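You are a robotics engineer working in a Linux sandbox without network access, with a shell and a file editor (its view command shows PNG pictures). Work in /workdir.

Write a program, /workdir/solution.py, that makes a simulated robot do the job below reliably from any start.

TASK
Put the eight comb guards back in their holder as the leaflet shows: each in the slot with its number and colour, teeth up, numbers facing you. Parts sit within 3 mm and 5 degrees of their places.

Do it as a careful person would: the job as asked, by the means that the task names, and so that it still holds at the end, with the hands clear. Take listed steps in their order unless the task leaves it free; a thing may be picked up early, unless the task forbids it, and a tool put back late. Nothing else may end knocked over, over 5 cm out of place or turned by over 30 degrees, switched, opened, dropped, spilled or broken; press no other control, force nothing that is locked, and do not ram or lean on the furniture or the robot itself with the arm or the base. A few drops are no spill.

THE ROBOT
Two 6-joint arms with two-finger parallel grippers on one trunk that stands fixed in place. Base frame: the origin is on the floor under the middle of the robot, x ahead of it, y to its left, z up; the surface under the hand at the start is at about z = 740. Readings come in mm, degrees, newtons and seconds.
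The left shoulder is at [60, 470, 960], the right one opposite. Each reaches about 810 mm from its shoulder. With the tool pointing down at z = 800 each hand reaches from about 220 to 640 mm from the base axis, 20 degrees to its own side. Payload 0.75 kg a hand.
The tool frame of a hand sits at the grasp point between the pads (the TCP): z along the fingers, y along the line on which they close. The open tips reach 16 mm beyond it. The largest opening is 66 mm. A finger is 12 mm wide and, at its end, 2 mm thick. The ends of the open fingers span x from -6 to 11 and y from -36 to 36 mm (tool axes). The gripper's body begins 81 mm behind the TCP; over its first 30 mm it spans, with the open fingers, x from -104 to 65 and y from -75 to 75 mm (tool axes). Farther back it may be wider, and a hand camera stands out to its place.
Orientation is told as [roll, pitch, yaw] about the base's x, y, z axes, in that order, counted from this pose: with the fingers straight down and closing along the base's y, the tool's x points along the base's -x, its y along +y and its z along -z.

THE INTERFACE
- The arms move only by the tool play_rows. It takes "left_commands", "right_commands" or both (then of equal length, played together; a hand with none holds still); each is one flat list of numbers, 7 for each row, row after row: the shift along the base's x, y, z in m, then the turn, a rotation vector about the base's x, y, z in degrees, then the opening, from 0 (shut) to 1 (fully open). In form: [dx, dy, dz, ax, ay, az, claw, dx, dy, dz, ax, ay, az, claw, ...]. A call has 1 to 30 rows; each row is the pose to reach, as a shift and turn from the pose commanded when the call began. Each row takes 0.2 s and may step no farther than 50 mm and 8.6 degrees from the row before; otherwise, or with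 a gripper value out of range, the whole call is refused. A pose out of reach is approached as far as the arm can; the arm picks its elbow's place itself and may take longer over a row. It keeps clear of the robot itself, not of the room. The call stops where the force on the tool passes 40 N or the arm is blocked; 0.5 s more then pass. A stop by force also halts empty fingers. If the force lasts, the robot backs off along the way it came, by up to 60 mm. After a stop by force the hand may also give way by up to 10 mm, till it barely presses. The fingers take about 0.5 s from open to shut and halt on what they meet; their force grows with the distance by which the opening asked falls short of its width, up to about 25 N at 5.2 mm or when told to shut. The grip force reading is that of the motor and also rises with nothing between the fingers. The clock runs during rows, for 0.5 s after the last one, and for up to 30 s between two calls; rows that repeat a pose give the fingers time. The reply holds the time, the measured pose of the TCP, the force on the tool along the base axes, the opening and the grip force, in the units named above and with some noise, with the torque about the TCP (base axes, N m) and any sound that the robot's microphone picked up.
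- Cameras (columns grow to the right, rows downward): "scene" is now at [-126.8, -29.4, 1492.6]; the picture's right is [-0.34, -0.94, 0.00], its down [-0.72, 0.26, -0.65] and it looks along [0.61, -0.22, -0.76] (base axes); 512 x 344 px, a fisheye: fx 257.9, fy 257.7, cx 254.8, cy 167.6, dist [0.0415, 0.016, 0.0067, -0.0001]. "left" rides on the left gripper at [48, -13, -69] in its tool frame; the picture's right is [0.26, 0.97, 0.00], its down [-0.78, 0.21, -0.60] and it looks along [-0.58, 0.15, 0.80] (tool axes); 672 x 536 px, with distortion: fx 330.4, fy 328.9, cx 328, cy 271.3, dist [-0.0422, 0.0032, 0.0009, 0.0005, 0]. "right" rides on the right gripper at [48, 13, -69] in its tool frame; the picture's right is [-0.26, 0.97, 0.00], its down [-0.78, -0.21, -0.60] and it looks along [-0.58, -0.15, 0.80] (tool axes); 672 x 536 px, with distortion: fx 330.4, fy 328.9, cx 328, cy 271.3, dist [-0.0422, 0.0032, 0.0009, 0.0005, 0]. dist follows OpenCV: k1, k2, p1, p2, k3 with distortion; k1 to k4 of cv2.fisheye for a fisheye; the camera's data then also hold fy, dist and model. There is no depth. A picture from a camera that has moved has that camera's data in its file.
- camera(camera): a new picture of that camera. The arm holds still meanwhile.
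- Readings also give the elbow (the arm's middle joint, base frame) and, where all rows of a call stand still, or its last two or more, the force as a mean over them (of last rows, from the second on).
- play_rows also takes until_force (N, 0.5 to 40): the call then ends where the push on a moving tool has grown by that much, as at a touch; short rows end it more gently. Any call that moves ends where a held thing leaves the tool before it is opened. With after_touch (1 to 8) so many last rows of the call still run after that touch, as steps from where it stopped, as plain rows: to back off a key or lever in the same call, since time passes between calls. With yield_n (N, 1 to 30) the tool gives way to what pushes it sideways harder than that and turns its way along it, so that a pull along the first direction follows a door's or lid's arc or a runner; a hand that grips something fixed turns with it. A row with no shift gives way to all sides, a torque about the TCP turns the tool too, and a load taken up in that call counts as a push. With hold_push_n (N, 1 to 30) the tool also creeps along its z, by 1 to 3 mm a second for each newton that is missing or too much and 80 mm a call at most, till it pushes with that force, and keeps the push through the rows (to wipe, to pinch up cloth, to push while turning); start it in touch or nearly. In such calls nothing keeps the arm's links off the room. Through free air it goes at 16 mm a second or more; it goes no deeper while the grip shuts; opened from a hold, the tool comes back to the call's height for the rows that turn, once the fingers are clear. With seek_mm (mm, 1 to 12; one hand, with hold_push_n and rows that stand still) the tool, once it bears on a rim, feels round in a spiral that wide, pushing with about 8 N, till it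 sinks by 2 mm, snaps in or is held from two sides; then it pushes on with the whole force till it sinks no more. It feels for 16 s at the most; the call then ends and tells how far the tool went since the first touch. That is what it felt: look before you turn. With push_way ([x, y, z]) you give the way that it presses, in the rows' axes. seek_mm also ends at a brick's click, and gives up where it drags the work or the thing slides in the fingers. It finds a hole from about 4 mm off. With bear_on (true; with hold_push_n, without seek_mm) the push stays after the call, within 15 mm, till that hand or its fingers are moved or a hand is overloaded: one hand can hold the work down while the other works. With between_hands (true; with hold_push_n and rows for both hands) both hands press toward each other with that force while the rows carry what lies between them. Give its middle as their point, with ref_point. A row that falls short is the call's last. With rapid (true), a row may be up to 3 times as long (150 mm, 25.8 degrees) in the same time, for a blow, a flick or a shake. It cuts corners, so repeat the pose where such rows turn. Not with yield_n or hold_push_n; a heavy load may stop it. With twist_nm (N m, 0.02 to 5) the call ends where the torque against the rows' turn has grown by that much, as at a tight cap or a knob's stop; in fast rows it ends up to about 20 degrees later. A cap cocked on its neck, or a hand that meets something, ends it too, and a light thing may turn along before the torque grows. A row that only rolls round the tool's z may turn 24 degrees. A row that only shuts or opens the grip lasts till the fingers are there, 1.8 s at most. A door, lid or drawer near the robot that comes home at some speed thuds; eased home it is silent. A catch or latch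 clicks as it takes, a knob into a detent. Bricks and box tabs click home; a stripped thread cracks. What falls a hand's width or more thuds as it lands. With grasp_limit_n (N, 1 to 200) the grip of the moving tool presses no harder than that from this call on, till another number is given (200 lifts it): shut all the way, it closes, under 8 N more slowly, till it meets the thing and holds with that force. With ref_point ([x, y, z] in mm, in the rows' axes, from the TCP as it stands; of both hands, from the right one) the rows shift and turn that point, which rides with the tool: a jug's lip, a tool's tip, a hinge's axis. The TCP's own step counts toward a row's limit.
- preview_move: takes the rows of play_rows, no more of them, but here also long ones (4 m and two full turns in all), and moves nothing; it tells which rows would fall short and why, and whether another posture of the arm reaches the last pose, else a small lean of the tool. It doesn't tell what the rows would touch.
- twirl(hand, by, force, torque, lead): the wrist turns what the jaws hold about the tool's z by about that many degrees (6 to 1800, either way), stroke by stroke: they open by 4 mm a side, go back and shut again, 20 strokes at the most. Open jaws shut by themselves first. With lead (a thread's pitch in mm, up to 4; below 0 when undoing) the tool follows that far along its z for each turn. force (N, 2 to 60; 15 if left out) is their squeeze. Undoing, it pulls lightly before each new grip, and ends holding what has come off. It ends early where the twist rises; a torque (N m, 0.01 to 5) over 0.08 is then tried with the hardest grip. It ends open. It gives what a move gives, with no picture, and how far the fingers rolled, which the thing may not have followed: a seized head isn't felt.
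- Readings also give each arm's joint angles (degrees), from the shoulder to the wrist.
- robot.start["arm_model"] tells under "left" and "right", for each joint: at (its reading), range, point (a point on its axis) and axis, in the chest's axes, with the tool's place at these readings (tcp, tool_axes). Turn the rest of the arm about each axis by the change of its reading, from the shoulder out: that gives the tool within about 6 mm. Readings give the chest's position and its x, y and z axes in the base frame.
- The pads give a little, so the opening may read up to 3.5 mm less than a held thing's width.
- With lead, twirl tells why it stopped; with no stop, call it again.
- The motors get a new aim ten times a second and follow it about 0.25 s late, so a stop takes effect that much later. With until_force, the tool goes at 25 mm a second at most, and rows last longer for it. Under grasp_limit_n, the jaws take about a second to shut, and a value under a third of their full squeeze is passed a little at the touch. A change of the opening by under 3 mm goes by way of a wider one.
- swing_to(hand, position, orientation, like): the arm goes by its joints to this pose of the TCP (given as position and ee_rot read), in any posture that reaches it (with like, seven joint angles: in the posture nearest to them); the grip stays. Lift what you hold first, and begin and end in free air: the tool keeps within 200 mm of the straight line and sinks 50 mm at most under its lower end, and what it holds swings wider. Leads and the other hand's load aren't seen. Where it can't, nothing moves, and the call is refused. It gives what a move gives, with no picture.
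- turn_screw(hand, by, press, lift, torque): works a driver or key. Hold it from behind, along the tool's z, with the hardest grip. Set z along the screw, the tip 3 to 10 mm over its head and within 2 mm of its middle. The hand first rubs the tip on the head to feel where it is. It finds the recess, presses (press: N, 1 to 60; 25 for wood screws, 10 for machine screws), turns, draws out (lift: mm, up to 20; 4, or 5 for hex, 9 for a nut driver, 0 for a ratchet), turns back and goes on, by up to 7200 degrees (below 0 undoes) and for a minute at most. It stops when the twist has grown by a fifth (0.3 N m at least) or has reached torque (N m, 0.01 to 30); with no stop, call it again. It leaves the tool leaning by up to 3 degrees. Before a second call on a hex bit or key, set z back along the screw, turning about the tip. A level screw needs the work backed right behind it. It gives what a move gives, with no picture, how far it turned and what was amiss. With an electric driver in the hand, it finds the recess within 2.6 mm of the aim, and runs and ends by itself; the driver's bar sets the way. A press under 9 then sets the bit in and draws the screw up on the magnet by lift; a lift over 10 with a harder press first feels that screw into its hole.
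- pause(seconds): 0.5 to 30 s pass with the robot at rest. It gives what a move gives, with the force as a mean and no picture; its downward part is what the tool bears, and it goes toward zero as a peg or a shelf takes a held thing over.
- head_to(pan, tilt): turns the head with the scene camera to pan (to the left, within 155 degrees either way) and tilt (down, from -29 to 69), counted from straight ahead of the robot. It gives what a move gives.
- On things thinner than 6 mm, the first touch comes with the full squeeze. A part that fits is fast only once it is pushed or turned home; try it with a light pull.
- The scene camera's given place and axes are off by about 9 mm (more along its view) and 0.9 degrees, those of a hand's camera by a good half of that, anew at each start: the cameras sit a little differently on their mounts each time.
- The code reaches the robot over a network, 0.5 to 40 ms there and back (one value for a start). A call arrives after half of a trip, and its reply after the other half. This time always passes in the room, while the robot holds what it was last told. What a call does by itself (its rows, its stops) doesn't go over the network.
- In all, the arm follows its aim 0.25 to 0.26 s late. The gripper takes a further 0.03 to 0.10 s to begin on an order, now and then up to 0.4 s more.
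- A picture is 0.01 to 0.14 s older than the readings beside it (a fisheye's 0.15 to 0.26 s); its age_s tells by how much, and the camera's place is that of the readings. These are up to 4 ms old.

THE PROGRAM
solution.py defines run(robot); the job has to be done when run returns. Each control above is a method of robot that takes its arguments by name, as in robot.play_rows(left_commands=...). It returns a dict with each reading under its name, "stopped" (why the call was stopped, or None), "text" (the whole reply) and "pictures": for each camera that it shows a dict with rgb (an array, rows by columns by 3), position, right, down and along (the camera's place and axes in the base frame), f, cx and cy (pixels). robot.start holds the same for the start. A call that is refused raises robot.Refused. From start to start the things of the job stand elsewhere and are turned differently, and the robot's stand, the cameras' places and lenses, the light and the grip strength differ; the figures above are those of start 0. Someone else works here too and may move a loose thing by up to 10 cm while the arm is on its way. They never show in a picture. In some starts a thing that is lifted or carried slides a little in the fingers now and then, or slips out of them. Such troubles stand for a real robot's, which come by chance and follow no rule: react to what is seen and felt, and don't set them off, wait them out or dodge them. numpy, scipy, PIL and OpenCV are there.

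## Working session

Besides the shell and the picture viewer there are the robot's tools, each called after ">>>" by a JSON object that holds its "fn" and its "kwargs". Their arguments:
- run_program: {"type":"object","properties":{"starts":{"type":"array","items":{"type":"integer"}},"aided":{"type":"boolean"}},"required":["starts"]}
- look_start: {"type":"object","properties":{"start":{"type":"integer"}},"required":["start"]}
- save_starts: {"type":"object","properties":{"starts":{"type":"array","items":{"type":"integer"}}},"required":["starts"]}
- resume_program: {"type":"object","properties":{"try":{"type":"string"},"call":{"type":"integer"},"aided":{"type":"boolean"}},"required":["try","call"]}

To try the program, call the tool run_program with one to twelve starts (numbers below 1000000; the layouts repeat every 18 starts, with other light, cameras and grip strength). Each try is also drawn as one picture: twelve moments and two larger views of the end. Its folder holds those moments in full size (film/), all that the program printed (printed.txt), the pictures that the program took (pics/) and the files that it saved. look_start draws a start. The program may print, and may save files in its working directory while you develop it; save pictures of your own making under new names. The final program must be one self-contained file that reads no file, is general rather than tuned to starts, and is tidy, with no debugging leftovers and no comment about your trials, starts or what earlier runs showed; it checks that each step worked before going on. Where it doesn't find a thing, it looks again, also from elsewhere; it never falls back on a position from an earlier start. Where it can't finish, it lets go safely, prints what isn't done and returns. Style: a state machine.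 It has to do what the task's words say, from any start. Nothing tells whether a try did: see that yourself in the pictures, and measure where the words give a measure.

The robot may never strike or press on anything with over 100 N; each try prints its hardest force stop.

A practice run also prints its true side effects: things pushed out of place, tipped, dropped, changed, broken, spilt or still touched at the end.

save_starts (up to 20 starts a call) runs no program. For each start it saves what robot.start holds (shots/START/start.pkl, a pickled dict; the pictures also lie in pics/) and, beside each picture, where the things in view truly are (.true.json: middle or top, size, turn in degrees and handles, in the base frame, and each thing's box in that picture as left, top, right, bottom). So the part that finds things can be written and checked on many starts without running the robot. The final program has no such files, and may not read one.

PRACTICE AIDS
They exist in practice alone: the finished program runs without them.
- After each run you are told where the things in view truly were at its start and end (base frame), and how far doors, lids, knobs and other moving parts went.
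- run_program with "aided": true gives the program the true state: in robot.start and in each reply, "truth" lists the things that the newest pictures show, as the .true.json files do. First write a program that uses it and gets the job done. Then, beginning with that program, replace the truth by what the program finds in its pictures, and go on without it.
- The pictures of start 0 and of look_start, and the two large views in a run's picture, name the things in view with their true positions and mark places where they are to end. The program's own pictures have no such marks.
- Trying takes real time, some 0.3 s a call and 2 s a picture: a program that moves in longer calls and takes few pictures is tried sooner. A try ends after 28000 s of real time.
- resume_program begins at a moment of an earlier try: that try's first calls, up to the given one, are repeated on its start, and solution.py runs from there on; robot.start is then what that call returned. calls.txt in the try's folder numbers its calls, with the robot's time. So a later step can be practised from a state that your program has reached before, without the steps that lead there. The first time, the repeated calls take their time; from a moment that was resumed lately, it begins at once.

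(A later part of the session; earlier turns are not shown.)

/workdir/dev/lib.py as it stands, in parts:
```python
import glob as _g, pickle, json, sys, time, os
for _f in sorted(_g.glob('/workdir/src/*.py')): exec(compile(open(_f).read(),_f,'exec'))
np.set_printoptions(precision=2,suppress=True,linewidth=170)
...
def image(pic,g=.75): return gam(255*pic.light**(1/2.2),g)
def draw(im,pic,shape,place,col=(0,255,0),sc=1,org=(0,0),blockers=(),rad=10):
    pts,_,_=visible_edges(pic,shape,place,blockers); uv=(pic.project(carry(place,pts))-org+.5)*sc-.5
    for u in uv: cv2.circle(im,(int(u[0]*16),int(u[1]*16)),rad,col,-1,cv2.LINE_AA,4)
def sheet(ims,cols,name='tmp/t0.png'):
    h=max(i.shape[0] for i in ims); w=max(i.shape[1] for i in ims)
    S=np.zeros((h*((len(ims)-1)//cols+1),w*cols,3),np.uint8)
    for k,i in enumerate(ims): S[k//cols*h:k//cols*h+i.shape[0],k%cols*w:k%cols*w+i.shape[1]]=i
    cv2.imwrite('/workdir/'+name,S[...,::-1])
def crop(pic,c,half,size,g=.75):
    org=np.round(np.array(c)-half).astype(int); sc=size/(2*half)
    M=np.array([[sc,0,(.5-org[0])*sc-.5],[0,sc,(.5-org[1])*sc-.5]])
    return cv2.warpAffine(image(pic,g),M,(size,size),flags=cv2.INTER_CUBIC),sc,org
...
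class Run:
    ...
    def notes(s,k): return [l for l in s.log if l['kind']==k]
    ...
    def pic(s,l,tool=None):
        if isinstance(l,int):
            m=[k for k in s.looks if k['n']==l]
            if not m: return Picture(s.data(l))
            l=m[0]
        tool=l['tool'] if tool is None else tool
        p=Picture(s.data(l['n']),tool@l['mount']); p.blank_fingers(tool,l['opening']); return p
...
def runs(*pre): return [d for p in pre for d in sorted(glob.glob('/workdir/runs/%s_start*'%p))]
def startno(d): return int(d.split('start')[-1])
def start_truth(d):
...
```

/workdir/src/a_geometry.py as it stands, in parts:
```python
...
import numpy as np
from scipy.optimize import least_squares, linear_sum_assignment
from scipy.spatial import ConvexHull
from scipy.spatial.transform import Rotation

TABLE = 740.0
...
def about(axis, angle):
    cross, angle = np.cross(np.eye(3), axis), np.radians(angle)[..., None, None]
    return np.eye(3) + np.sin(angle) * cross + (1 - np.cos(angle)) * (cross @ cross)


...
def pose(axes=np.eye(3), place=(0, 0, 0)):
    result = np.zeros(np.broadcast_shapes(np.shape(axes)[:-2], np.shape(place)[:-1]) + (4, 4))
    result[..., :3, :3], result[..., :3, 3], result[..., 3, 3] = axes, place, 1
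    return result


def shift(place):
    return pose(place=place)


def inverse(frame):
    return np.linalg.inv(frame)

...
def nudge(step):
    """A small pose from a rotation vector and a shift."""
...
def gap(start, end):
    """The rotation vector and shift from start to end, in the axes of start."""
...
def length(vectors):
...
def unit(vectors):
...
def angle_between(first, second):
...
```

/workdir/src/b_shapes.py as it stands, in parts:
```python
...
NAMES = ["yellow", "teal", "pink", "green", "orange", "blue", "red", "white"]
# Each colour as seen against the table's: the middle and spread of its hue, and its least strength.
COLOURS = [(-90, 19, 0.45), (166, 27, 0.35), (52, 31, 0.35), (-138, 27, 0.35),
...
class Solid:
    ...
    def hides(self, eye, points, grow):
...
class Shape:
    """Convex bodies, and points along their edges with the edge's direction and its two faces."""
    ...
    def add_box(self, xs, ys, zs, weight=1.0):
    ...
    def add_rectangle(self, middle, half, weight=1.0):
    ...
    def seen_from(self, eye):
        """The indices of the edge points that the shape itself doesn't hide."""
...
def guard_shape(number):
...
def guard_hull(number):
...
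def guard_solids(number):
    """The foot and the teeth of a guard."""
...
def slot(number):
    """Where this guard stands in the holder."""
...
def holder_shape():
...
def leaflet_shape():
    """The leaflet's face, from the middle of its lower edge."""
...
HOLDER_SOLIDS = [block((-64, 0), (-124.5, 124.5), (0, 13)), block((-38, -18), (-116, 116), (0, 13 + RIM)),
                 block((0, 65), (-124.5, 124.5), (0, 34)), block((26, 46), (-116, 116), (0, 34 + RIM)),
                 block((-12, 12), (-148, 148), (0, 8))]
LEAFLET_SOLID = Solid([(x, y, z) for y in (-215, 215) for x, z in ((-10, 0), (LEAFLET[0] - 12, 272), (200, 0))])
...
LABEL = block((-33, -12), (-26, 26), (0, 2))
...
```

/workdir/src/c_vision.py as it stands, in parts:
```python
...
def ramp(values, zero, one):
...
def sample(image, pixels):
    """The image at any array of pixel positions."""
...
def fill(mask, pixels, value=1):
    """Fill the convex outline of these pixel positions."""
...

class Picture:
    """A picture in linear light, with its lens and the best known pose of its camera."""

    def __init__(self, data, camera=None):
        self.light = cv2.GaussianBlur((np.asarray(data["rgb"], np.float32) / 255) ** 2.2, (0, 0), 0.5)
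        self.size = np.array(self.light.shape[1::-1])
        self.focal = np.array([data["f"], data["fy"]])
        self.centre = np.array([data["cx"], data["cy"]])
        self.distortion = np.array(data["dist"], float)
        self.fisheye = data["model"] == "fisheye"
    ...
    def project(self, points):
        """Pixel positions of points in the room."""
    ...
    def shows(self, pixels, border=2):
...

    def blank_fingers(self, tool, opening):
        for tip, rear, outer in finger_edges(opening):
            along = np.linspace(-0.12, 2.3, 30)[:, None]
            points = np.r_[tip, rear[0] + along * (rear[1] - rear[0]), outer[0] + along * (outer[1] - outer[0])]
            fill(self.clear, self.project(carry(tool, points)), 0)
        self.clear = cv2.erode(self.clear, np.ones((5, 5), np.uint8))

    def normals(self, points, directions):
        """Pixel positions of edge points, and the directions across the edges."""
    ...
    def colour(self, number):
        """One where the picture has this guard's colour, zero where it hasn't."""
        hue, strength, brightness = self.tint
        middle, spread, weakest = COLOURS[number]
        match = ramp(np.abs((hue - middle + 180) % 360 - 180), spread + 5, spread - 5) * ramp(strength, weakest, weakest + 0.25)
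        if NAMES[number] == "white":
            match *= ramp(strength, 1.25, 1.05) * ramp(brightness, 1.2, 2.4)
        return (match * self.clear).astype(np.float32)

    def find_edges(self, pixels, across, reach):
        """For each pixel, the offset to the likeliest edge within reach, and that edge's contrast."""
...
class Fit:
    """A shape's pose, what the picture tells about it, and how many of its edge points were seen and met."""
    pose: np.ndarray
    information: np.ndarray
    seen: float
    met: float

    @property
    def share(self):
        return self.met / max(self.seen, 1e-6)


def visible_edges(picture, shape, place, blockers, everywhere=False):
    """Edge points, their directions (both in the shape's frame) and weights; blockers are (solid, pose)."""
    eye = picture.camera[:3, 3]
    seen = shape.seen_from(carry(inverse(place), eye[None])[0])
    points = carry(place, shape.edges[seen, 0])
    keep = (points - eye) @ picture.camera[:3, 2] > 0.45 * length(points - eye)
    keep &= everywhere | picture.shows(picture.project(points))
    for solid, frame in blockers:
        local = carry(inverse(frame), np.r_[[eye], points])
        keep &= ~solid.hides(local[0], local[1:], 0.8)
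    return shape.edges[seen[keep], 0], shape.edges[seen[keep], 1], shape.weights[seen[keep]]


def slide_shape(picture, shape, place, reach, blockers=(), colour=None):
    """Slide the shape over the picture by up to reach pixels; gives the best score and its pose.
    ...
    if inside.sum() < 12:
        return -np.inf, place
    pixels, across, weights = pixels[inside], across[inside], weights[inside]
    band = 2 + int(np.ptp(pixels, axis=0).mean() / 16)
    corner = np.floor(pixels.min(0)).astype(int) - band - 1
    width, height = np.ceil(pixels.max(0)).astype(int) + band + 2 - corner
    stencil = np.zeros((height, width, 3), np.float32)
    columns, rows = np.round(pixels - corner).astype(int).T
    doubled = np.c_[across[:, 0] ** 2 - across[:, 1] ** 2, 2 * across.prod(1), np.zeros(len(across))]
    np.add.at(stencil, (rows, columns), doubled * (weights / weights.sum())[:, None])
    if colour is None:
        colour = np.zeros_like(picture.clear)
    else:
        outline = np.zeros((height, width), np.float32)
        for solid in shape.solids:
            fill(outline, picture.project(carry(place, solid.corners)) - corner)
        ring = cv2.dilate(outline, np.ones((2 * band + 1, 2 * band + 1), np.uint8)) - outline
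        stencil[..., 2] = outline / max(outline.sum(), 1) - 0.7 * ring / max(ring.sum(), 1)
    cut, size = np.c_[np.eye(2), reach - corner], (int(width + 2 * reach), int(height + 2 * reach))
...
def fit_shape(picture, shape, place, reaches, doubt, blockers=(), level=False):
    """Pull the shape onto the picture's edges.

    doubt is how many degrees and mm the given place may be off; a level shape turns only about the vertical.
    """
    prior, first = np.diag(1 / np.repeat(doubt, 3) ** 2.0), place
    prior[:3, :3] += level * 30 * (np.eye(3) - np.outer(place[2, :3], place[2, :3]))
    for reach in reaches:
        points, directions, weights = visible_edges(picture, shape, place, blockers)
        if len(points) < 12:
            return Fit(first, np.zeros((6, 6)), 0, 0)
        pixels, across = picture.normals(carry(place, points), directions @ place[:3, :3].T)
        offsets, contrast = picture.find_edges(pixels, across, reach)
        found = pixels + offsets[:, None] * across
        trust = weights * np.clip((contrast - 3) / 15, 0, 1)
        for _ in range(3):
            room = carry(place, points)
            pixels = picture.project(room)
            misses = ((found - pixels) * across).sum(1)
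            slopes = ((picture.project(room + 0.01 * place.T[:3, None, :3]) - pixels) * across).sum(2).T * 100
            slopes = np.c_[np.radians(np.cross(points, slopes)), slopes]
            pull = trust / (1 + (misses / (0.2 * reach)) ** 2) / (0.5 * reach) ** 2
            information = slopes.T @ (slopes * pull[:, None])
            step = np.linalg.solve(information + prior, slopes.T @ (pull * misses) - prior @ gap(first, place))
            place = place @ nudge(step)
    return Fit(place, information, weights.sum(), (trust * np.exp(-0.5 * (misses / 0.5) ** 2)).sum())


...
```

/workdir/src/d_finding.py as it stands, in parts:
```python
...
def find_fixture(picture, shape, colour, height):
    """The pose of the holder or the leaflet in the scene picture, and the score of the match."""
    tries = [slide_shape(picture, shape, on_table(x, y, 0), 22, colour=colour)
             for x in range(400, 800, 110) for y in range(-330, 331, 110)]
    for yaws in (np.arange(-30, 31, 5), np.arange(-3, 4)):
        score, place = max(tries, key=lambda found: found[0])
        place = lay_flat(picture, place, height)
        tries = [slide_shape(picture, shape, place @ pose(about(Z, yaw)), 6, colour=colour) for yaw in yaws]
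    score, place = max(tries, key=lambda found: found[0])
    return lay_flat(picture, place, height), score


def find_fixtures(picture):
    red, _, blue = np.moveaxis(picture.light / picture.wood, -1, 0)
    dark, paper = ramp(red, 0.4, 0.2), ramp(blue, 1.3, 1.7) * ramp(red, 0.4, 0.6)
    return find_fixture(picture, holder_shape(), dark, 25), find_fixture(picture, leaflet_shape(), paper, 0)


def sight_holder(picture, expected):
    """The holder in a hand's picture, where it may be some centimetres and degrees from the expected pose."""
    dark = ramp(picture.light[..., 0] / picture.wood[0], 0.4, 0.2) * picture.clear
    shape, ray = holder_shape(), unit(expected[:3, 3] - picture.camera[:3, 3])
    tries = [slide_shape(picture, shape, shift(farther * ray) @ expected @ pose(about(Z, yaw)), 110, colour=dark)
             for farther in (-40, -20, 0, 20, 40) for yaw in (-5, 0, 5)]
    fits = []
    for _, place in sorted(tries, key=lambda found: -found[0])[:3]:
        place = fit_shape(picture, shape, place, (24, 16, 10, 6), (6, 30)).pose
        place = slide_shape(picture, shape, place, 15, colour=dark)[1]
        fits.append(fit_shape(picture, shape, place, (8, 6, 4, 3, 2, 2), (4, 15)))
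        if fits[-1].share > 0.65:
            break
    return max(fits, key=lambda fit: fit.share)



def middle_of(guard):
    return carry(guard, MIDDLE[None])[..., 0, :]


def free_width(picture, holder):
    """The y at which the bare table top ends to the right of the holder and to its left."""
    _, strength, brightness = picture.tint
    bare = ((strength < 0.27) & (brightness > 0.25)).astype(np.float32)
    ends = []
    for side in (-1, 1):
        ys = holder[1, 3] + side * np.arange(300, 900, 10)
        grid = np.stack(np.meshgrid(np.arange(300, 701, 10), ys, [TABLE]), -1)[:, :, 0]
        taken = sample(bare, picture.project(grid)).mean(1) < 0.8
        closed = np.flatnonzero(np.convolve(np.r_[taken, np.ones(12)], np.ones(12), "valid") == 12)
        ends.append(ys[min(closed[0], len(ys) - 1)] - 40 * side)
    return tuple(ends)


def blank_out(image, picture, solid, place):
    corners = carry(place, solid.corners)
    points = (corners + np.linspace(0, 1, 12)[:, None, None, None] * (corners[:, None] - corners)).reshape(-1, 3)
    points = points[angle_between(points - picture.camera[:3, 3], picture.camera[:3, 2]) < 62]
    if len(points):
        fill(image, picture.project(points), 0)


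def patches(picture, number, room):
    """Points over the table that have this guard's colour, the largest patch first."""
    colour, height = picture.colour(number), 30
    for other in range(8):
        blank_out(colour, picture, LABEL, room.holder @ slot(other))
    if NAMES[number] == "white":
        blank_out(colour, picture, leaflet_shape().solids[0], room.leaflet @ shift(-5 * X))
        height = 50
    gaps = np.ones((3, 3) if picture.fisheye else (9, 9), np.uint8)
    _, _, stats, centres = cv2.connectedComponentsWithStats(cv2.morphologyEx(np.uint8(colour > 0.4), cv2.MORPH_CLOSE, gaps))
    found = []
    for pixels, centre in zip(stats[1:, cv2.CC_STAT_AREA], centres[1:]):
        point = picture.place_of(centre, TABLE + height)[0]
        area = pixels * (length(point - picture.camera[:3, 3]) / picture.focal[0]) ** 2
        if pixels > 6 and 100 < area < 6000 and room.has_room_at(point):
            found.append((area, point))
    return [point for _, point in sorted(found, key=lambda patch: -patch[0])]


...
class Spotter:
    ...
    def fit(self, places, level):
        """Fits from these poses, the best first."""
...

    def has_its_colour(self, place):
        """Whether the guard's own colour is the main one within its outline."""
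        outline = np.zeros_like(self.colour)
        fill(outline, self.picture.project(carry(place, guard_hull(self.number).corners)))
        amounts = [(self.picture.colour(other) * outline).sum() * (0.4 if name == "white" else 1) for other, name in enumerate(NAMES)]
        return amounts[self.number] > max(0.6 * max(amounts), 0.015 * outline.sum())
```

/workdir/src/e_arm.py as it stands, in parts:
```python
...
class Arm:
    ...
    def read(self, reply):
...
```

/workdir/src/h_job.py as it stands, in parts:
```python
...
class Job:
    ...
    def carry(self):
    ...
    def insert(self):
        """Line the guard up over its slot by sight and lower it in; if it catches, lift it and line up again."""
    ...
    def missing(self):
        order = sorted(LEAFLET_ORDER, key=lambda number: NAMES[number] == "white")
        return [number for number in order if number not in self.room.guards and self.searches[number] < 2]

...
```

```bash
cd /workdir && export OMP_NUM_THREADS=1 OPENBLAS_NUM_THREADS=1 && grep -h "over (7.0" runs/0{19,20}_start*/trace.txt | awk '{print $10}' | sort -n | awk '{a[NR]=$1} END{print NR,a[1],a[2],a[int(NR/2)],a[NR-5],a[NR-4],a[NR-3],a[NR-2],a[NR-1],a[NR]}'; cat > tmp/ed.py <<'E'
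def sub(f,a,b,c=1):
    f='/workdir/'+(f if '/' in f else 'src/'+f); s=open(f).read(); assert s.count(a)>=1,(f,a)
    assert c==0 or s.count(a)==1,('many',f,a)
    open(f,'w').write(s.replace(a,b))
def between(f,a,b,new):
    f='/workdir/'+(f if '/' in f else 'src/'+f); s=open(f).read(); assert s.count(a)==1,(f,a,s.count(a)); i=s.index(a); j=s.index(b,i+1) if b else len(s)
    open(f,'w').write(s[:i]+new+s[j:])
A,B,C,D,E,F,G,J='a_geometry.py b_shapes.py c_vision.py d_finding.py e_arm.py f_room.py g_plan.py h_job.py'.split()
E
python3 - <<'E'
import sys; sys.path.insert(0,'tmp')
from ed import *
sub(A,"from scipy.optimize import least_squares, linear_sum_assignment\nfrom scipy.spatial import ConvexHull\n","from scipy.optimize import least_squares\nfrom scipy.spatial import ConvexHull\nfrom scipy.spatial.distance import cdist\n")
sub(C,'''class Picture:
''','''def doubled(directions):
    """Unit vectors at twice the angle, so that opposite directions are alike."""
    return np.c_[directions[:, 0] ** 2 - directions[:, 1] ** 2, 2 * directions.prod(1)]


class Picture:
''')
sub(C,'''    doubled = np.c_[across[:, 0] ** 2 - across[:, 1] ** 2, 2 * across.prod(1), np.zeros(len(across))]
    np.add.at(stencil, (rows, columns), doubled * (weights / weights.sum())[:, None])
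''','''    np.add.at(stencil[..., :2], (rows, columns), doubled(across) * (weights / weights.sum())[:, None])
''')
sub(C,'''    return Fit(place, information, weights.sum(), (trust * np.exp(-0.5 * (misses / 0.5) ** 2)).sum())
''','''    # A point is met by an edge that runs its way; points that fall together in the picture count as one.
    met = trust * np.exp(-2 * misses ** 2) * ramp((unit(sample(picture.grain, found)) * doubled(across)).sum(1), 0.6, 0.9)
    alone = 1 / np.exp(-cdist(pixels, pixels, "sqeuclidean") / 4.5).sum(1)
    return Fit(place, weights @ alone, met @ alone / (weights @ alone))
''')
sub(C,"return Fit(first, np.zeros((6, 6)), 0, 0)","return Fit(first, 0, 0)")
between(C,'''    """A shape's pose, what the picture''','''def visible_edges''','''    """A shape's pose, how many of its edge points are in view, and the share of them that the picture bears out."""
    pose: np.ndarray
    seen: float
    share: float


''')
sub(C,'''            information = slopes.T @ (slopes * pull[:, None])
            step = np.linalg.solve(information + prior, slopes.T @ (pull * misses) - prior @ gap(first, place))
''','''            step = np.linalg.solve(slopes.T @ (slopes * pull[:, None]) + prior,
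                                   slopes.T @ (pull * misses) - prior @ gap(first, place))
''')
sub(C,'''            match *= ramp(strength, 1.25, 1.05) * ramp(brightness, 1.2, 2.4)
''','''            near_edge = cv2.dilate(np.uint8(length(self.grain) > 0.6), np.ones((7, 7), np.uint8))
            match *= ramp(strength, 1.25, 1.05) * ramp(brightness, 1.2, 2.4) * near_edge
''')
sub(C,'''    def blank_fingers(''','''    def outline(self, solid, place):
        """Where the picture shows this solid, as ones among zeros."""
        corners, mask = carry(place, solid.corners), np.zeros_like(self.clear)
        points = (corners + np.linspace(0, 1, 12)[:, None, None, None] * (corners[:, None] - corners)).reshape(-1, 3)
        points = points[angle_between(points - self.camera[:3, 3], self.camera[:3, 2]) < 62]
        if len(points):
            fill(mask, self.project(points))
        return mask

    def blank_fingers(''')
between(D,"def blank_out(","def patches(","")
sub(D,'''        blank_out(colour, picture, LABEL, room.holder @ slot(other))
''','''        colour *= 1 - picture.outline(LABEL, room.slot(other))
''')
sub(D,'''        blank_out(colour, picture, leaflet_shape().solids[0], room.leaflet @ shift(-5 * X))
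''','''        colour *= 1 - picture.outline(LEAFLET_SOLID, room.leaflet)
''')
sub(D,'''    return max(fits, key=lambda fit: fit.share)



def middle_of''','''    return max(fits, key=lambda fit: fit.share)


def sight_leaflet(picture, expected):
    """The leaflet's pose as a hand's picture shows it, or the expected one if the picture doesn't tell."""
    shape = leaflet_shape()
    place = slide_shape(picture, shape, expected, 35, colour=paper(picture))[1]
    fits = [fit_shape(picture, shape, start, (20, 12, 8, 5, 3, 3), (2, 12), level=True)
            for start in (expected, shift((place - expected)[:3, 3] * (1, 1, 0)) @ expected)]
    best = max(fits, key=lambda fit: fit.share)
    return best.pose if best.share > 0.5 and best.seen > 25 else expected


def has_changed(before, after, solid, place):
    """Whether two pictures from one place differ where this solid is."""
    change = np.abs(cv2.blur(np.log((after.light + 0.01) / (before.light + 0.01)), (3, 3))).max(2)
    outline = after.outline(solid, place)
    return ((change > 0.3) * outline).sum() > 0.2 * outline.sum()


def middle_of''')
sub(D,'''def find_fixtures(picture):
    red, _, blue = np.moveaxis(picture.light / picture.wood, -1, 0)
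    dark, paper = ramp(red, 0.4, 0.2), ramp(blue, 1.3, 1.7) * ramp(red, 0.4, 0.6)
    return find_fixture(picture, holder_shape(), dark, 25), find_fixture(picture, leaflet_shape(), paper, 0)
''','''def dark(picture):
    return ramp(picture.light[..., 0] / picture.wood[0], 0.4, 0.2) * picture.clear


def paper(picture):
    red, _, blue = np.moveaxis(picture.light / picture.wood, -1, 0)
    return ramp(blue, 1.3, 1.7) * ramp(red, 0.4, 0.6) * picture.clear


def find_fixtures(picture):
    return find_fixture(picture, holder_shape(), dark(picture), 25), find_fixture(picture, leaflet_shape(), paper(picture), 0)
''')
sub(D,'''    dark = ramp(picture.light[..., 0] / picture.wood[0], 0.4, 0.2) * picture.clear
    shape, ray = holder_shape(), unit(''','''    shape, colour, ray = holder_shape(), dark(picture), unit(''')
sub(D,"colour=dark)","colour=colour)",0)
between(D,"    def has_its_colour",None,'''    def has_its_colour(self, place):
        """Whether the guard's own colour is the main one within its outline; white may look like the table."""
        outline = self.picture.outline(guard_hull(self.number), place) * self.picture.clear
        amounts = [(self.picture.colour(other) * outline).sum() / (outline.sum() + 1) for other in range(WHITE)]
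        return max(amounts) < 0.15 if self.number == WHITE else amounts[self.number] > max(0.6 * max(amounts), 0.015)
''')
sub(D,'NAMES[number] == "white"','number == WHITE',0)
sub(C,'NAMES[number] == "white"','number == WHITE',0)
sub(B,'# Each colour as seen','WHITE = NAMES.index("white")\n# Each colour as seen')
E
cat > tmp/l1.py <<'E'
import sys; sys.path.insert(0,'dev')
from lib import *
for d in runs('019','020')[int(sys.argv[1])::2]:
    R=Run(d); st=R.notes('state'); s0,s1=st[0]['room'],st[1]; F={l['hand']:l['faults'] for l in R.looks}; H=s1['room']['H']; L=L0=s1['room']['L']; o=[]; sh=[]
    wood=R.notes('fit')[-1]['wood']
    for l in R.looks:
        if l['n']<s1['n'] and l['opening']>60 and length(l['tool'][:2,3]-H[:2,3])<260:
            p=R.pic(l); p.wood=wood; f=sight_holder(p,H); sh.append(f.share)
            if f.share>.4:
                p.camera=H@inverse(f.pose)@p.camera; L2=sight_leaflet(p,L)
                if L2 is not L: o.append('%.0f,%.0f,%.0f,%.1f'%(*gap(L0,L2)[3:],gap(L0,L2)[2]))
                L=L2
    print(startno(d),'holder %.2f %.2f %.2f'%(min(sh),sorted(sh)[1],np.median(sh)),' '.join(o),flush=True)
E
(python3 tmp/l1.py 0 & python3 tmp/l1.py 1; wait)
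```

```text
184 -3.9 -3.4 0.1 3.6 3.7 3.8 4.1 4.9 9.4
37 holder 0.44 0.52 0.73 -19,-3,4,3.3 -19,-4,5,3.4 -19,-5,-0,3.3 -19,-5,5,3.3 -6,48,3,3.5 -13,48,-4,3.3 -11,-3,3,2.6 -15,-8,3,3.2 -20,-1,2,1.7 -16,-1,3,3.4 -16,-4,2,3.0 -17,-6,4,3.2
36 holder 0.34 0.46 0.71 -14,-2,4,1.0 -13,1,3,1.0 -15,-3,5,1.0 -18,-6,4,3.4 -16,-6,7,1.1 -16,-4,8,1.0 -18,-2,7,1.1 -15,-6,6,0.9 -14,-7,2,1.0 -12,-2,3,0.9 -12,-3,3,1.1 -14,-2,5,1.1
39 holder 0.47 0.51 0.73 -0,-2,2,1.9 -2,3,3,1.8 -4,-0,7,1.8 -7,0,6,2.9 -5,5,7,1.9 6,2,2,2.2 1,1,-1,1.8 4,0,1,2.2 -1,3,3,2.0 1,1,2,2.0 -2,1,5,2.0 8,-2,2,3.1
38 holder 0.57 0.58 0.64 -23,-21,3,1.5 -24,-12,-2,0.6 -22,-15,5,1.0 -26,-15,1,-2.6 -26,2,4,-2.5 -23,3,3,-2.5 -29,9,3,-3.0 -24,15,1,-2.7 -31,5,4,-2.6 -24,7,-1,-2.8 -29,6,5,-2.7 -27,3,2,-2.3
41 holder 0.44 0.53 0.72 -29,2,5,-0.3 -29,2,3,-0.3 -28,1,4,-0.4 -28,1,4,-0.2 -31,-8,7,-0.5 -22,10,3,-1.3 -28,12,1,-1.3 -27,11,1,-0.9 -26,5,3,-0.8 -29,5,5,-0.4 -28,59,3,-0.1
40 holder 0.48 0.50 0.64 -3,-2,-2,0.1 -11,-6,2,0.0 -14,-9,3,0.3 -14,-6,3,0.0 -13,-5,5,0.1 -10,-10,4,0.1 -12,-5,2,0.2 -14,-1,4,-0.1 -15,-5,2,0.0 -14,-6,4,0.1 -4,-9,0,1.6 4,-19,5,0.5
43 holder 0.45 0.50 0.71 -3,-12,3,2.3 -7,-15,4,2.4 -7,-12,2,2.3 -5,-11,4,2.3 -7,-11,3,2.2 -11,-36,3,2.4 -13,-9,9,2.6 -7,-13,5,2.3 -4,-11,4,2.1 -7,-10,5,2.3
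42 holder 0.40 0.44 0.59 2,-8,4,0.9 2,-6,4,0.8 -0,-10,4,2.9 6,27,1,0.9 8,-6,4,1.3 5,-5,3,1.2 2,-5,4,1.0 13,-7,-0,2.5 4,-10,4,2.2
45 holder 0.16 0.48 0.71 -18,-9,-2,0.1 -22,-10,-5,-0.1 -17,-9,-1,-0.2 -16,-5,2,-0.1 -20,2,3,-0.5 -20,1,3,-0.1 -23,1,4,-0.1 -21,9,1,-2.5 -25,1,6,0.1
44 holder 0.48 0.48 0.69 -2,-4,-4,0.6 2,4,-8,0.9 -8,-21,-1,0.8 -10,-19,-0,0.7 -12,-15,4,1.3 -11,-7,4,0.5 -13,-7,2,0.9 -12,-7,4,1.0 -15,-4,4,0.7 -15,-5,1,0.8 -23,-2,5,-2.3 -12,-7,4,0.7 -8,-4,3,-0.5 -14,5,-0,-1.7 -13,-6,4,1.0 -16,-8,6,1.0 -12,-8,3,0.6 -10,1,4,-1.0
47 holder 0.45 0.49 0.62 -5,-8,4,0.4 -4,-8,6,1.2 -4,-8,4,0.4 -0,-6,3,0.1 1,-11,4,0.5 -6,-9,3,0.1 -5,-9,5,0.3 7,-0,2,-1.2
46 holder 0.37 0.56 0.71 -14,5,4,0.9 -14,1,6,1.1 -14,-2,7,1.0 -7,4,2,-0.4 -8,4,-0,0.8 -12,8,-1,-1.4 -9,1,1,0.1 -9,4,1,0.8 -12,-2,5,0.9
49 holder 0.32 0.47 0.74 -3,-3,4,-1.2 -9,-8,5,-1.3 -16,-8,1,-1.5 -16,-6,-1,0.5 -14,-6,1,-1.5 -13,-0,3,-1.5 -7,1,2,-0.4 -9,-0,-1,-1.3 -12,7,-0,-1.6 -17,1,4,-1.5 -18,1,5,-1.5
48 holder 0.46 0.49 0.68 -7,-8,-0,-0.1 -12,-4,4,-0.2 -11,-4,4,-0.5 -13,-6,3,1.1 -10,-4,3,-0.4 -4,-5,2,-0.2 -9,3,3,-0.6 -6,8,2,-0.5 -6,7,-0,-0.5 -3,2,-0,-0.6 -10,-3,1,-0.3
51 holder 0.24 0.41 0.70 -9,-8,-7,1.9 -16,-17,-8,1.8 -13,-15,-5,2.7 -14,-9,-4,1.7 -16,-8,1,2.7 -24,-4,2,1.5 -23,-4,3,1.7 -24,-4,3,1.5 -25,-4,4,1.3 -25,-3,4,1.5 -24,-4,4,1.6
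50 holder 0.49 0.49 0.65 5,-1,6,-0.1 6,1,6,-0.1 9,-3,4,-0.2 17,33,-1,-0.3 12,19,2,-0.3 12,-2,2,-0.4 6,-0,2,-0.1 3,5,4,-2.6 7,-2,5,-0.1 11,-2,4,0.0
53 holder 0.49 0.52 0.74 -7,8,-1,-2.8 -14,-8,1,-3.0 -16,-1,3,-3.1 -20,-5,3,-0.6 -13,0,5,-2.7 -14,-0,3,-2.6 -17,1,4,-3.4 -16,2,5,-3.1 -17,1,5,-3.0 -9,-3,1,-1.9
52 holder 0.46 0.47 0.69 -2,4,3,0.9 -1,2,4,0.5 -2,1,4,0.6 -2,0,5,0.5 -6,-8,7,0.4 -6,3,7,0.3 -5,1,3,0.6 -6,5,4,-1.2 -1,3,3,0.2 -3,2,5,0.5
```

```bash
cd /workdir && export OMP_NUM_THREADS=1 OPENBLAS_NUM_THREADS=1 && cat > tmp/l2.py <<'E'
import sys; sys.path.insert(0,'dev')
from lib import *
d=sys.argv[1]
R=Run(d); st=R.notes('state'); s0,s1=st[0]['room'],st[1]; H=s1['room']['H']; L=L0=s1['room']['L']; ims=[]
print(start_truth(d).get('L'), H[:2,3], L0[:2,3], np.degrees(np.arctan2(L0[1,0],L0[0,0])),np.degrees(np.arctan2(H[1,0],H[0,0])))
wood=R.notes('fit')[-1]['wood']
for l in R.looks:
    if l['n']<s1['n'] and l['opening']>60 and length(l['tool'][:2,3]-H[:2,3])<260:
        p=R.pic(l); p.wood=wood; f=sight_holder(p,H)
        if f.share>.4:
            p.camera=H@inverse(f.pose)@p.camera; L2=sight_leaflet(p,L)
            if L2 is not L:
                im=image(p); draw(im,p,leaflet_shape(),L0,(255,0,0),rad=30); draw(im,p,leaflet_shape(),L2,rad=30); ims.append((len(visible_edges(p,leaflet_shape(),L2,())[0]),im))
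            L=L2
ims=[i[1] for i in sorted(ims,key=lambda i:-i[0])[:6]]
sheet(ims,3); im=cv2.imread('tmp/t0.png'); cv2.imwrite('tmp/t0.png',cv2.resize(im,None,fx=.7,fy=.7,interpolation=cv2.INTER_AREA))
E
python3 tmp/l2.py 019_start38; grep -h -o '"name": "comb guard leaflet"[^}]*' shots/*/pics/*.true.json | head -3; python3 - <<'E'
import json,glob
for f in sorted(glob.glob('/workdir/shots/*/pics/*.true.json')):
    for t in json.load(open(f))['things']:
        if 'leaflet' in t['name'] and 'comb' in t['name']: print(f.split('/')[3],t['centre'],t['size'],t['yaw'],t['tilt'])
E
```

```text
None [551.94  31.16] [741.77  39.04] 0.46966512093425866 0.1442867071009135
"name": "comb guard leaflet", "centre": [789.0, 113.0, 873.0], "size": [420.0, 193.0, 265.0], "yaw": -92.0, "tilt": 0, "foot_top_z": [740.0, 1005.0], "box": [8, 313, 350, 561]
"name": "comb guard leaflet", "centre": [789.0, 113.0, 873.0], "size": [420.0, 193.0, 265.0], "yaw": -92.0, "tilt": 0, "foot_top_z": [740.0, 1005.0], "box": [370, 309, 666, 561]
"name": "comb guard leaflet", "centre": [789.0, 113.0, 873.0], "size": [420.0, 193.0, 265.0], "yaw": -92.0, "tilt": 0, "foot_top_z": [740.0, 1005.0], "box": [110, 4, 234, 96]
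13 [789.0, 113.0, 873.0] [420.0, 193.0, 265.0] -92.0 0
13 [789.0, 113.0, 873.0] [420.0, 193.0, 265.0] -92.0 0
13 [789.0, 113.0, 873.0] [420.0, 193.0, 265.0] -92.0 0
3 [792.0, 120.0, 873.0] [420.0, 193.0, 265.0] -88.0 0
3 [792.0, 120.0, 873.0] [420.0, 193.0, 265.0] -88.0 0
3 [792.0, 120.0, 873.0] [420.0, 193.0, 265.0] -88.0 0
8 [775.0, -239.0, 873.0] [420.0, 193.0, 265.0] -94.0 0
8 [775.0, -239.0, 873.0] [420.0, 193.0, 265.0] -94.0 0
8 [775.0, -239.0, 873.0] [420.0, 193.0, 265.0] -94.0 0
9 [774.0, -58.0, 873.0] [420.0, 193.0, 265.0] -80.0 0
9 [774.0, -58.0, 873.0] [420.0, 193.0, 265.0] -80.0 0
9 [774.0, -58.0, 873.0] [420.0, 193.0, 265.0] -80.0 0
```

View /workdir/tmp/t0.png

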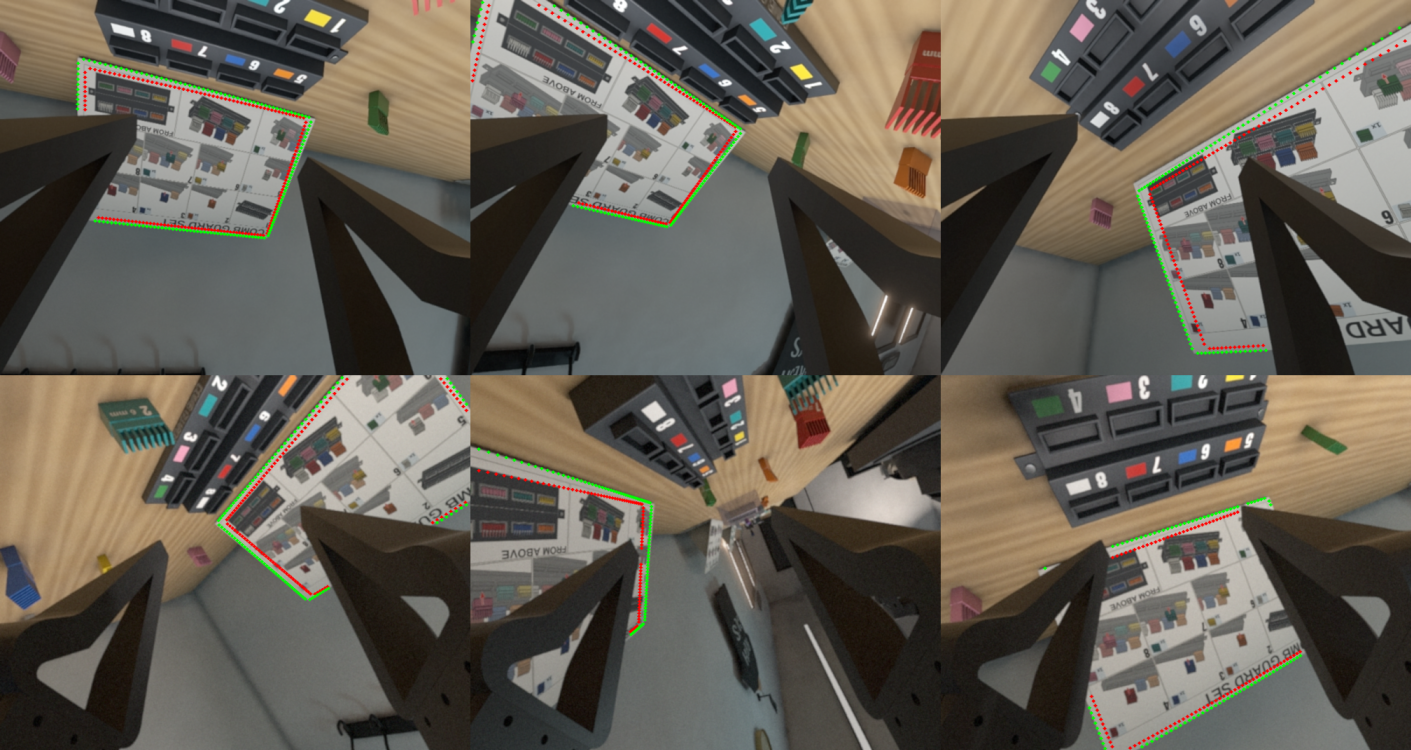

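```bash
cd /workdir && export OMP_NUM_THREADS=1 OPENBLAS_NUM_THREADS=1 && cat > tmp/l3.py <<'E'
import sys; sys.path.insert(0,'dev')
from lib import *
for d in runs('019','020')[int(sys.argv[1])::4]:
    R=Run(d); st=R.notes('state'); s1=st[1]; H=s1['room']['H']; L=L0=s1['room']['L']; P=[]; Ls=[]
    wood=R.notes('fit')[-1]['wood']
    for l in R.looks:
        if l['n']<s1['n'] and l['opening']>60 and length(l['tool'][:2,3]-H[:2,3])<260:
            p=R.pic(l); p.wood=wood; f=sight_holder(p,H)
            if f.share>.5:
                p.camera=H@inverse(f.pose)@p.camera; L=sight_leaflet(p,L); P.append(p); Ls.append(gap(L0,L))
    g=np.median(Ls,0); x=np.r_[g[3],g[4],g[2],135,3,265,210]
    t=np.linspace(.03,.97,40)[:,None]
    def pts(x):
        c=np.array([(0,-x[6],x[4]),(0,x[6],x[4]),(x[3],x[6],x[5]),(x[3],-x[6],x[5])]); c=carry(L0@pose(about(Z,x[2]),(x[0],x[1],0)),c); e=np.roll(c,-1,0)
        return np.concatenate([a+t*(b-a) for a,b in zip(c,e)]),np.repeat(unit(e-c),40,0)
    for reach in (12,8,5,3,2):
        E=[]; W,Dn=pts(x)
        for p in P:
            px,ac=p.normals(W,Dn); k=p.shows(px)&(angle_between(W-p.camera[:3,3],p.camera[:3,2])<55)
            if k.sum()>3:
                off,con=p.find_edges(px[k],ac[k],reach); E.append((p,k,px[k]+off[:,None]*ac[k],ac[k],np.clip((con-3)/15,0,1)))
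        res=lambda x:np.concatenate([((f-p.project(pts(x)[0][k]))*a).sum(1)*w for p,k,f,a,w in E])
        r=least_squares(res,x,loss='cauchy',f_scale=reach/4); x=r.x
    print(startno(d),x,'med res %.2f'%np.median(np.abs(r.fun)),sum(e[1].reshape(4,40).sum(1) for e in E),flush=True)
E
(python3 tmp/l3.py 0 & python3 tmp/l3.py 2; wait)
```

```text
36 [-16.23  -2.7    0.99 144.95   7.05 269.07 209.61] med res 0.18 [285 120  71 168]
38 [-33.32   4.88  -2.69 145.31   7.75 269.35 209.64] med res 0.24 [399 217 130 225]
40 [-18.6   -5.59  -0.01 146.76   7.53 268.76 209.8 ] med res 0.19 [305  62 121 163]
42 [ -1.87  -5.48   0.87 144.79   7.49 269.31 209.51] med res 0.20 [223  47  79 182]
46 [-16.29  -2.23   0.95 145.45   7.78 269.86 209.83] med res 0.18 [238 188  68  75]
44 [-18.1   -6.4    0.78 144.98   7.57 268.86 209.31] med res 0.20 [505 405 141 279]
50 [  3.77  -1.13  -0.1  144.71   7.51 267.6  209.02] med res 0.25 [284 204 122  96]
48 [-14.25  -3.22  -0.24 143.29   7.82 264.58 209.66] med res 0.16 [288 186  32 152]
52 [ -6.63   1.75   0.6  144.96   7.42 269.31 209.04] med res 0.18 [237 168  41  68]
```

```bash
cd /workdir && export OMP_NUM_THREADS=1 OPENBLAS_NUM_THREADS=1 && cat > tmp/h5.py <<'E'
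import sys; sys.path.insert(0,'dev')
from lib import *
P0=dict(x0=-64,xm=0,x1=65,hw=124.4,zb=-.5,z1=13,z2=34,s1=-28.3,s2=36.2,r1=25,r2=46,ox=9.6,oy=25.5,ix=7.8,iy=23.6,l1=-21.9,l2=-21.9,lx=6.3,ly=10.4,lc=-10.4)
K=list(P0)
def build(v):
    p=dict(zip(K,v)); shape=Shape(3.0001)
    shape.add_box((p['x0'],p['xm']),(-p['hw'],p['hw']),(p['zb'],p['z1'])); shape.add_box((p['xm'],p['x1']),(-p['hw'],p['hw']),(p['zb'],p['z2']))
    for n in range(8):
        k='12'[n//4]; x,y,z,r=p['s'+k],90-60*(n%4),p['z'+k],p['r'+k]
        shape.add_rectangle(np.array([x+p['l'+k],y+p['lc'],z+.1]),(p['lx'],p['ly']),2.0)
        shape.add_box((x-p['ox'],x+p['ox']),(y-p['oy'],y+p['oy']),(z,r)); shape.add_rectangle(np.array([x,y,r]),(p['ix'],p['iy']))
    return shape
V=[]
for d in runs('019','020'):
    R=Run(d); st=R.notes('state'); H=st[1]['room']['H']; F=R.notes('fit'); wood=F[-1]['wood']
    ns=[s['n'] for s in st if s['name']=='release'][1::4]+sorted({f['n'] for f in F})[-2:]
    for n in ns:
        hs=[h for h in R.notes('hfit') if h['n']==n]; s=[s for s in st if s['n']>=n][0]['room']
        if hs:
            p=R.pic(n); p.grain; p.camera=inverse(hs[0]['pose'])@p.camera
            G={f['what']:inverse(hs[0]['pose'])@f['pose'] for f in F if f['n']==n and f['share']>.65}
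            if G: V.append([p,G,[(so,slot(k)) for k in s['seated'] for so in guard_solids(k)]]); del p.__dict__['grain']
    for l in R.looks[3:16:5]:
        p=R.pic(l); p.wood=wood; f=sight_holder(p,H)
        if f.share>.6: p.camera=inverse(f.pose)@p.camera; V.append([p,{},[]]); del p.__dict__['grain']
print(len(V),sum(len(v[1]) for v in V))
v=np.array([P0[k] for k in K],float)
for v_ in V:
    for n,g in v_[1].items(): v_[1][n]=shift((g[0,3],g[1,3],slot(n)[2,3]))
for it,reach in enumerate((4,3,3,2,2,2)):
    S=build(v); dS=[(build(v+1e-4*e).edges[:,0]-S.edges[:,0])/1e-4 for e in np.eye(len(v))]; dS=np.array(dS)
    Hs=np.eye(len(v))*1.0; b=(np.array([P0[k] for k in K])-v)*1.0; Hs[1,1]+=1e4; back=[]; errs=[]
    for p,G,bl in V:
        rows=[];m=6+3*len(G)
        def obs(W,Dn,w):
            px,ac=p.normals(W,Dn); off,con=p.find_edges(px,ac,reach); sl=((p.project(W+.01*np.eye(3)[:,None])-px)*ac).sum(2).T*100
            return sl,off,np.sqrt(w*np.clip((con-3)/15,0,1)/(1+(off/(.2*reach))**2))
        eye=p.camera[:3,3]; idx=S.seen_from(eye); W=S.edges[idx,0]; k=p.shows(p.project(W))&(angle_between(W-eye,p.camera[:3,2])<60)
        for so,fr in bl:
            lo=carry(inverse(fr),np.r_[[eye],W]); k&=~so.hides(lo[0],lo[1:],1.5)
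        idx=idx[k]; W=W[k]; sl,off,w=obs(W,S.edges[idx,1],S.weights[idx]); errs.append(np.median(np.abs(off)))
        Jl=np.c_[np.cross(W,sl),sl,np.zeros((len(W),m-6))]*w[:,None]; Jg=(dS[:,idx]*sl).sum(2).T*w[:,None]; r=off*w
        for j,(n,g) in enumerate(G.items()):
            pt,dr,wt=visible_edges(p,guard_shape(n),g,[(s,np.eye(4)) for s in HOLDER_SOLIDS]+[x for x in bl if not np.allclose(x[1],slot(n))])
            if len(pt)<20: continue
            W=carry(g,pt); sl,off,w=obs(W,dr@g[:3,:3].T,wt); J2=np.zeros((len(W),m)); J2[:,:6]=np.c_[np.cross(W,sl),sl]
            J2[:,6+3*j:9+3*j]=np.c_[np.cross(W-g[:3,3],sl)[:,2],sl[:,:2]]
            Jl=np.r_[Jl,J2*w[:,None]]; Jg=np.r_[Jg,np.zeros((len(W),len(v)))]; r=np.r_[r,off*w]
        A=np.linalg.inv(Jl.T@Jl+1e-2*np.eye(m)); C=Jg.T@Jl
        Hs+=Jg.T@Jg-C@A@C.T; b+=Jg.T@r-C@A@Jl.T@r; back.append((A,Jl.T@r,C))
    dv=np.linalg.solve(Hs,b); v=v+dv; rot=[]
    for (p,G,bl),(A,g,C) in zip(V,back):
        x=A@(g-C.T@dv); p.camera=inverse(nudge(np.r_[np.degrees(x[:3]),x[3:6]]))@p.camera; rot.append(np.degrees(x[:3]))
        for j,n in enumerate(G): G[n]=shift((x[7+3*j],x[8+3*j],0))@G[n]@pose(about(Z,np.degrees(x[6+3*j])))
    print(it,'err %.3f'%np.mean(errs),np.mean(rot,0),' '.join('%s=%.2f'%kv for kv in zip(K,v)),flush=True)
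print('guard x',[np.mean([G[n][0,3] for _,G,_ in V if n in G]).round(2) for n in range(8)])
E
python3 tmp/h5.py
```

```text
101 167
0 err 0.198 [ 0.01 -0.13  0.01] x0=-64.17 xm=0.00 x1=64.88 hw=124.41 zb=-0.53 z1=12.85 z2=33.77 s1=-28.44 s2=36.06 r1=24.81 r2=45.78 ox=9.52 oy=25.53 ix=7.84 iy=23.61 l1=-21.85 l2=-21.76 lx=6.29 ly=10.38 lc=-10.44
1 err 0.195 [-0.   -0.05 -0.  ] x0=-64.26 xm=0.00 x1=64.83 hw=124.41 zb=-0.40 z1=12.87 z2=33.75 s1=-28.48 s2=36.04 r1=24.83 r2=45.75 ox=9.51 oy=25.54 ix=7.82 iy=23.60 l1=-21.84 l2=-21.75 lx=6.28 ly=10.38 lc=-10.44
2 err 0.193 [-0.   -0.03 -0.  ] x0=-64.33 xm=0.00 x1=64.80 hw=124.41 zb=-0.28 z1=12.89 z2=33.76 s1=-28.51 s2=36.02 r1=24.86 r2=45.75 ox=9.50 oy=25.54 ix=7.81 iy=23.60 l1=-21.84 l2=-21.74 lx=6.28 ly=10.38 lc=-10.45
3 err 0.191 [-0.   -0.01 -0.  ] x0=-64.38 xm=0.00 x1=64.79 hw=124.41 zb=-0.17 z1=12.91 z2=33.76 s1=-28.50 s2=36.05 r1=24.88 r2=45.74 ox=9.52 oy=25.54 ix=7.76 iy=23.60 l1=-21.86 l2=-21.77 lx=6.28 ly=10.38 lc=-10.44
4 err 0.186 [-0.   -0.01 -0.  ] x0=-64.42 xm=0.00 x1=64.78 hw=124.41 zb=-0.08 z1=12.91 z2=33.76 s1=-28.50 s2=36.07 r1=24.89 r2=45.74 ox=9.54 oy=25.54 ix=7.74 iy=23.59 l1=-21.87 l2=-21.79 lx=6.28 ly=10.38 lc=-10.44
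5 err 0.185 [-0. -0. -0.] x0=-64.44 xm=0.00 x1=64.78 hw=124.41 zb=-0.02 z1=12.92 z2=33.76 s1=-28.49 s2=36.08 r1=24.89 r2=45.74 ox=9.54 oy=25.54 ix=7.72 iy=23.59 l1=-21.88 l2=-21.79 lx=6.28 ly=10.38 lc=-10.44
guard x [np.float64(-27.93), np.float64(-28.08), np.float64(-28.05), np.float64(-28.08), np.float64(36.29), np.float64(36.32), np.float64(36.4), np.float64(36.53)]
```

```bash
cd /workdir && export OMP_NUM_THREADS=1 OPENBLAS_NUM_THREADS=1 && cat > tmp/h6.py <<'E'
import sys; sys.path.insert(0,'dev')
from lib import *
rows=[]
for d in runs('019','020'):
    R=Run(d); st=R.notes('state'); F=R.notes('fit')
    for s in st:
        if s['name']=='approach':
            f=[f for f in F if f['n']==s['n']+1 and f['share']>.62]
            if f:
                f=f[0]; p=R.pic(f['n']); g=fit_shape(p,guard_shape(f['what']),f['pose'],(3,2,2),(4,4)).pose
                rows.append(np.r_[g[:2,2]*57.3,g[0,0],g[1,0],g[:3,3],f['what']])
r=np.array(rows); c,s=r[:,2],r[:,3]; o=np.ones(len(r)); z=0*o
A=np.r_[np.c_[o,z,c,-s],np.c_[z,o,s,c]]; b=np.r_[r[:,0],r[:,1]]; x=np.linalg.lstsq(A,b,rcond=None)[0]
print(len(r),'lean room x,y / guard x,y',x,'res',np.std(A@x-b))
A=np.c_[o,r[:,4]-550,r[:,5]]; x=np.linalg.lstsq(A,r[:,6]-740,rcond=None)[0]; print('z plane',x[0],x[1:]*57.3,np.std(A@x-r[:,6]+740))
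E
python3 tmp/h6.py; python3 - <<'E'
import sys; sys.path.insert(0,'dev')
from lib import *
R=Run('019_start36'); st=R.notes('state'); H=st[1]['room']['H']; ims=[]
for l in R.looks[:20]:
    if l['n']<st[1]['n'] and length(l['tool'][:2,3]-H[:2,3])<260:
        p=R.pic(l); p.wood=R.notes('fit')[-1]['wood']; f=sight_holder(p,H); ray=unit(H[:3,3]-p.camera[:3,3])
        if f.share>.55: ims.append((abs(ray[1]),p,f))
ims.sort(key=lambda i:-i[0]); out=[]
for _,p,f in ims[:2]:
    eye=p.camera[:3,3]; c=p.project(carry(f.pose,np.array([(0,np.sign(eye[1]-H[1,3])*105,20)])))[0]
    im,sc,org=crop(p,c,115,700,.55); draw(im,p,holder_shape(),f.pose,sc=sc,org=org,rad=14); out.append(im)
sheet(out,2)
E
```

```text
188 lean room x,y / guard x,y [-0.69  0.06  0.15 -0.03] res 0.46727414801209355
z plane -0.9370059222410595 [0.6 0. ] 0.7330369075317559
```

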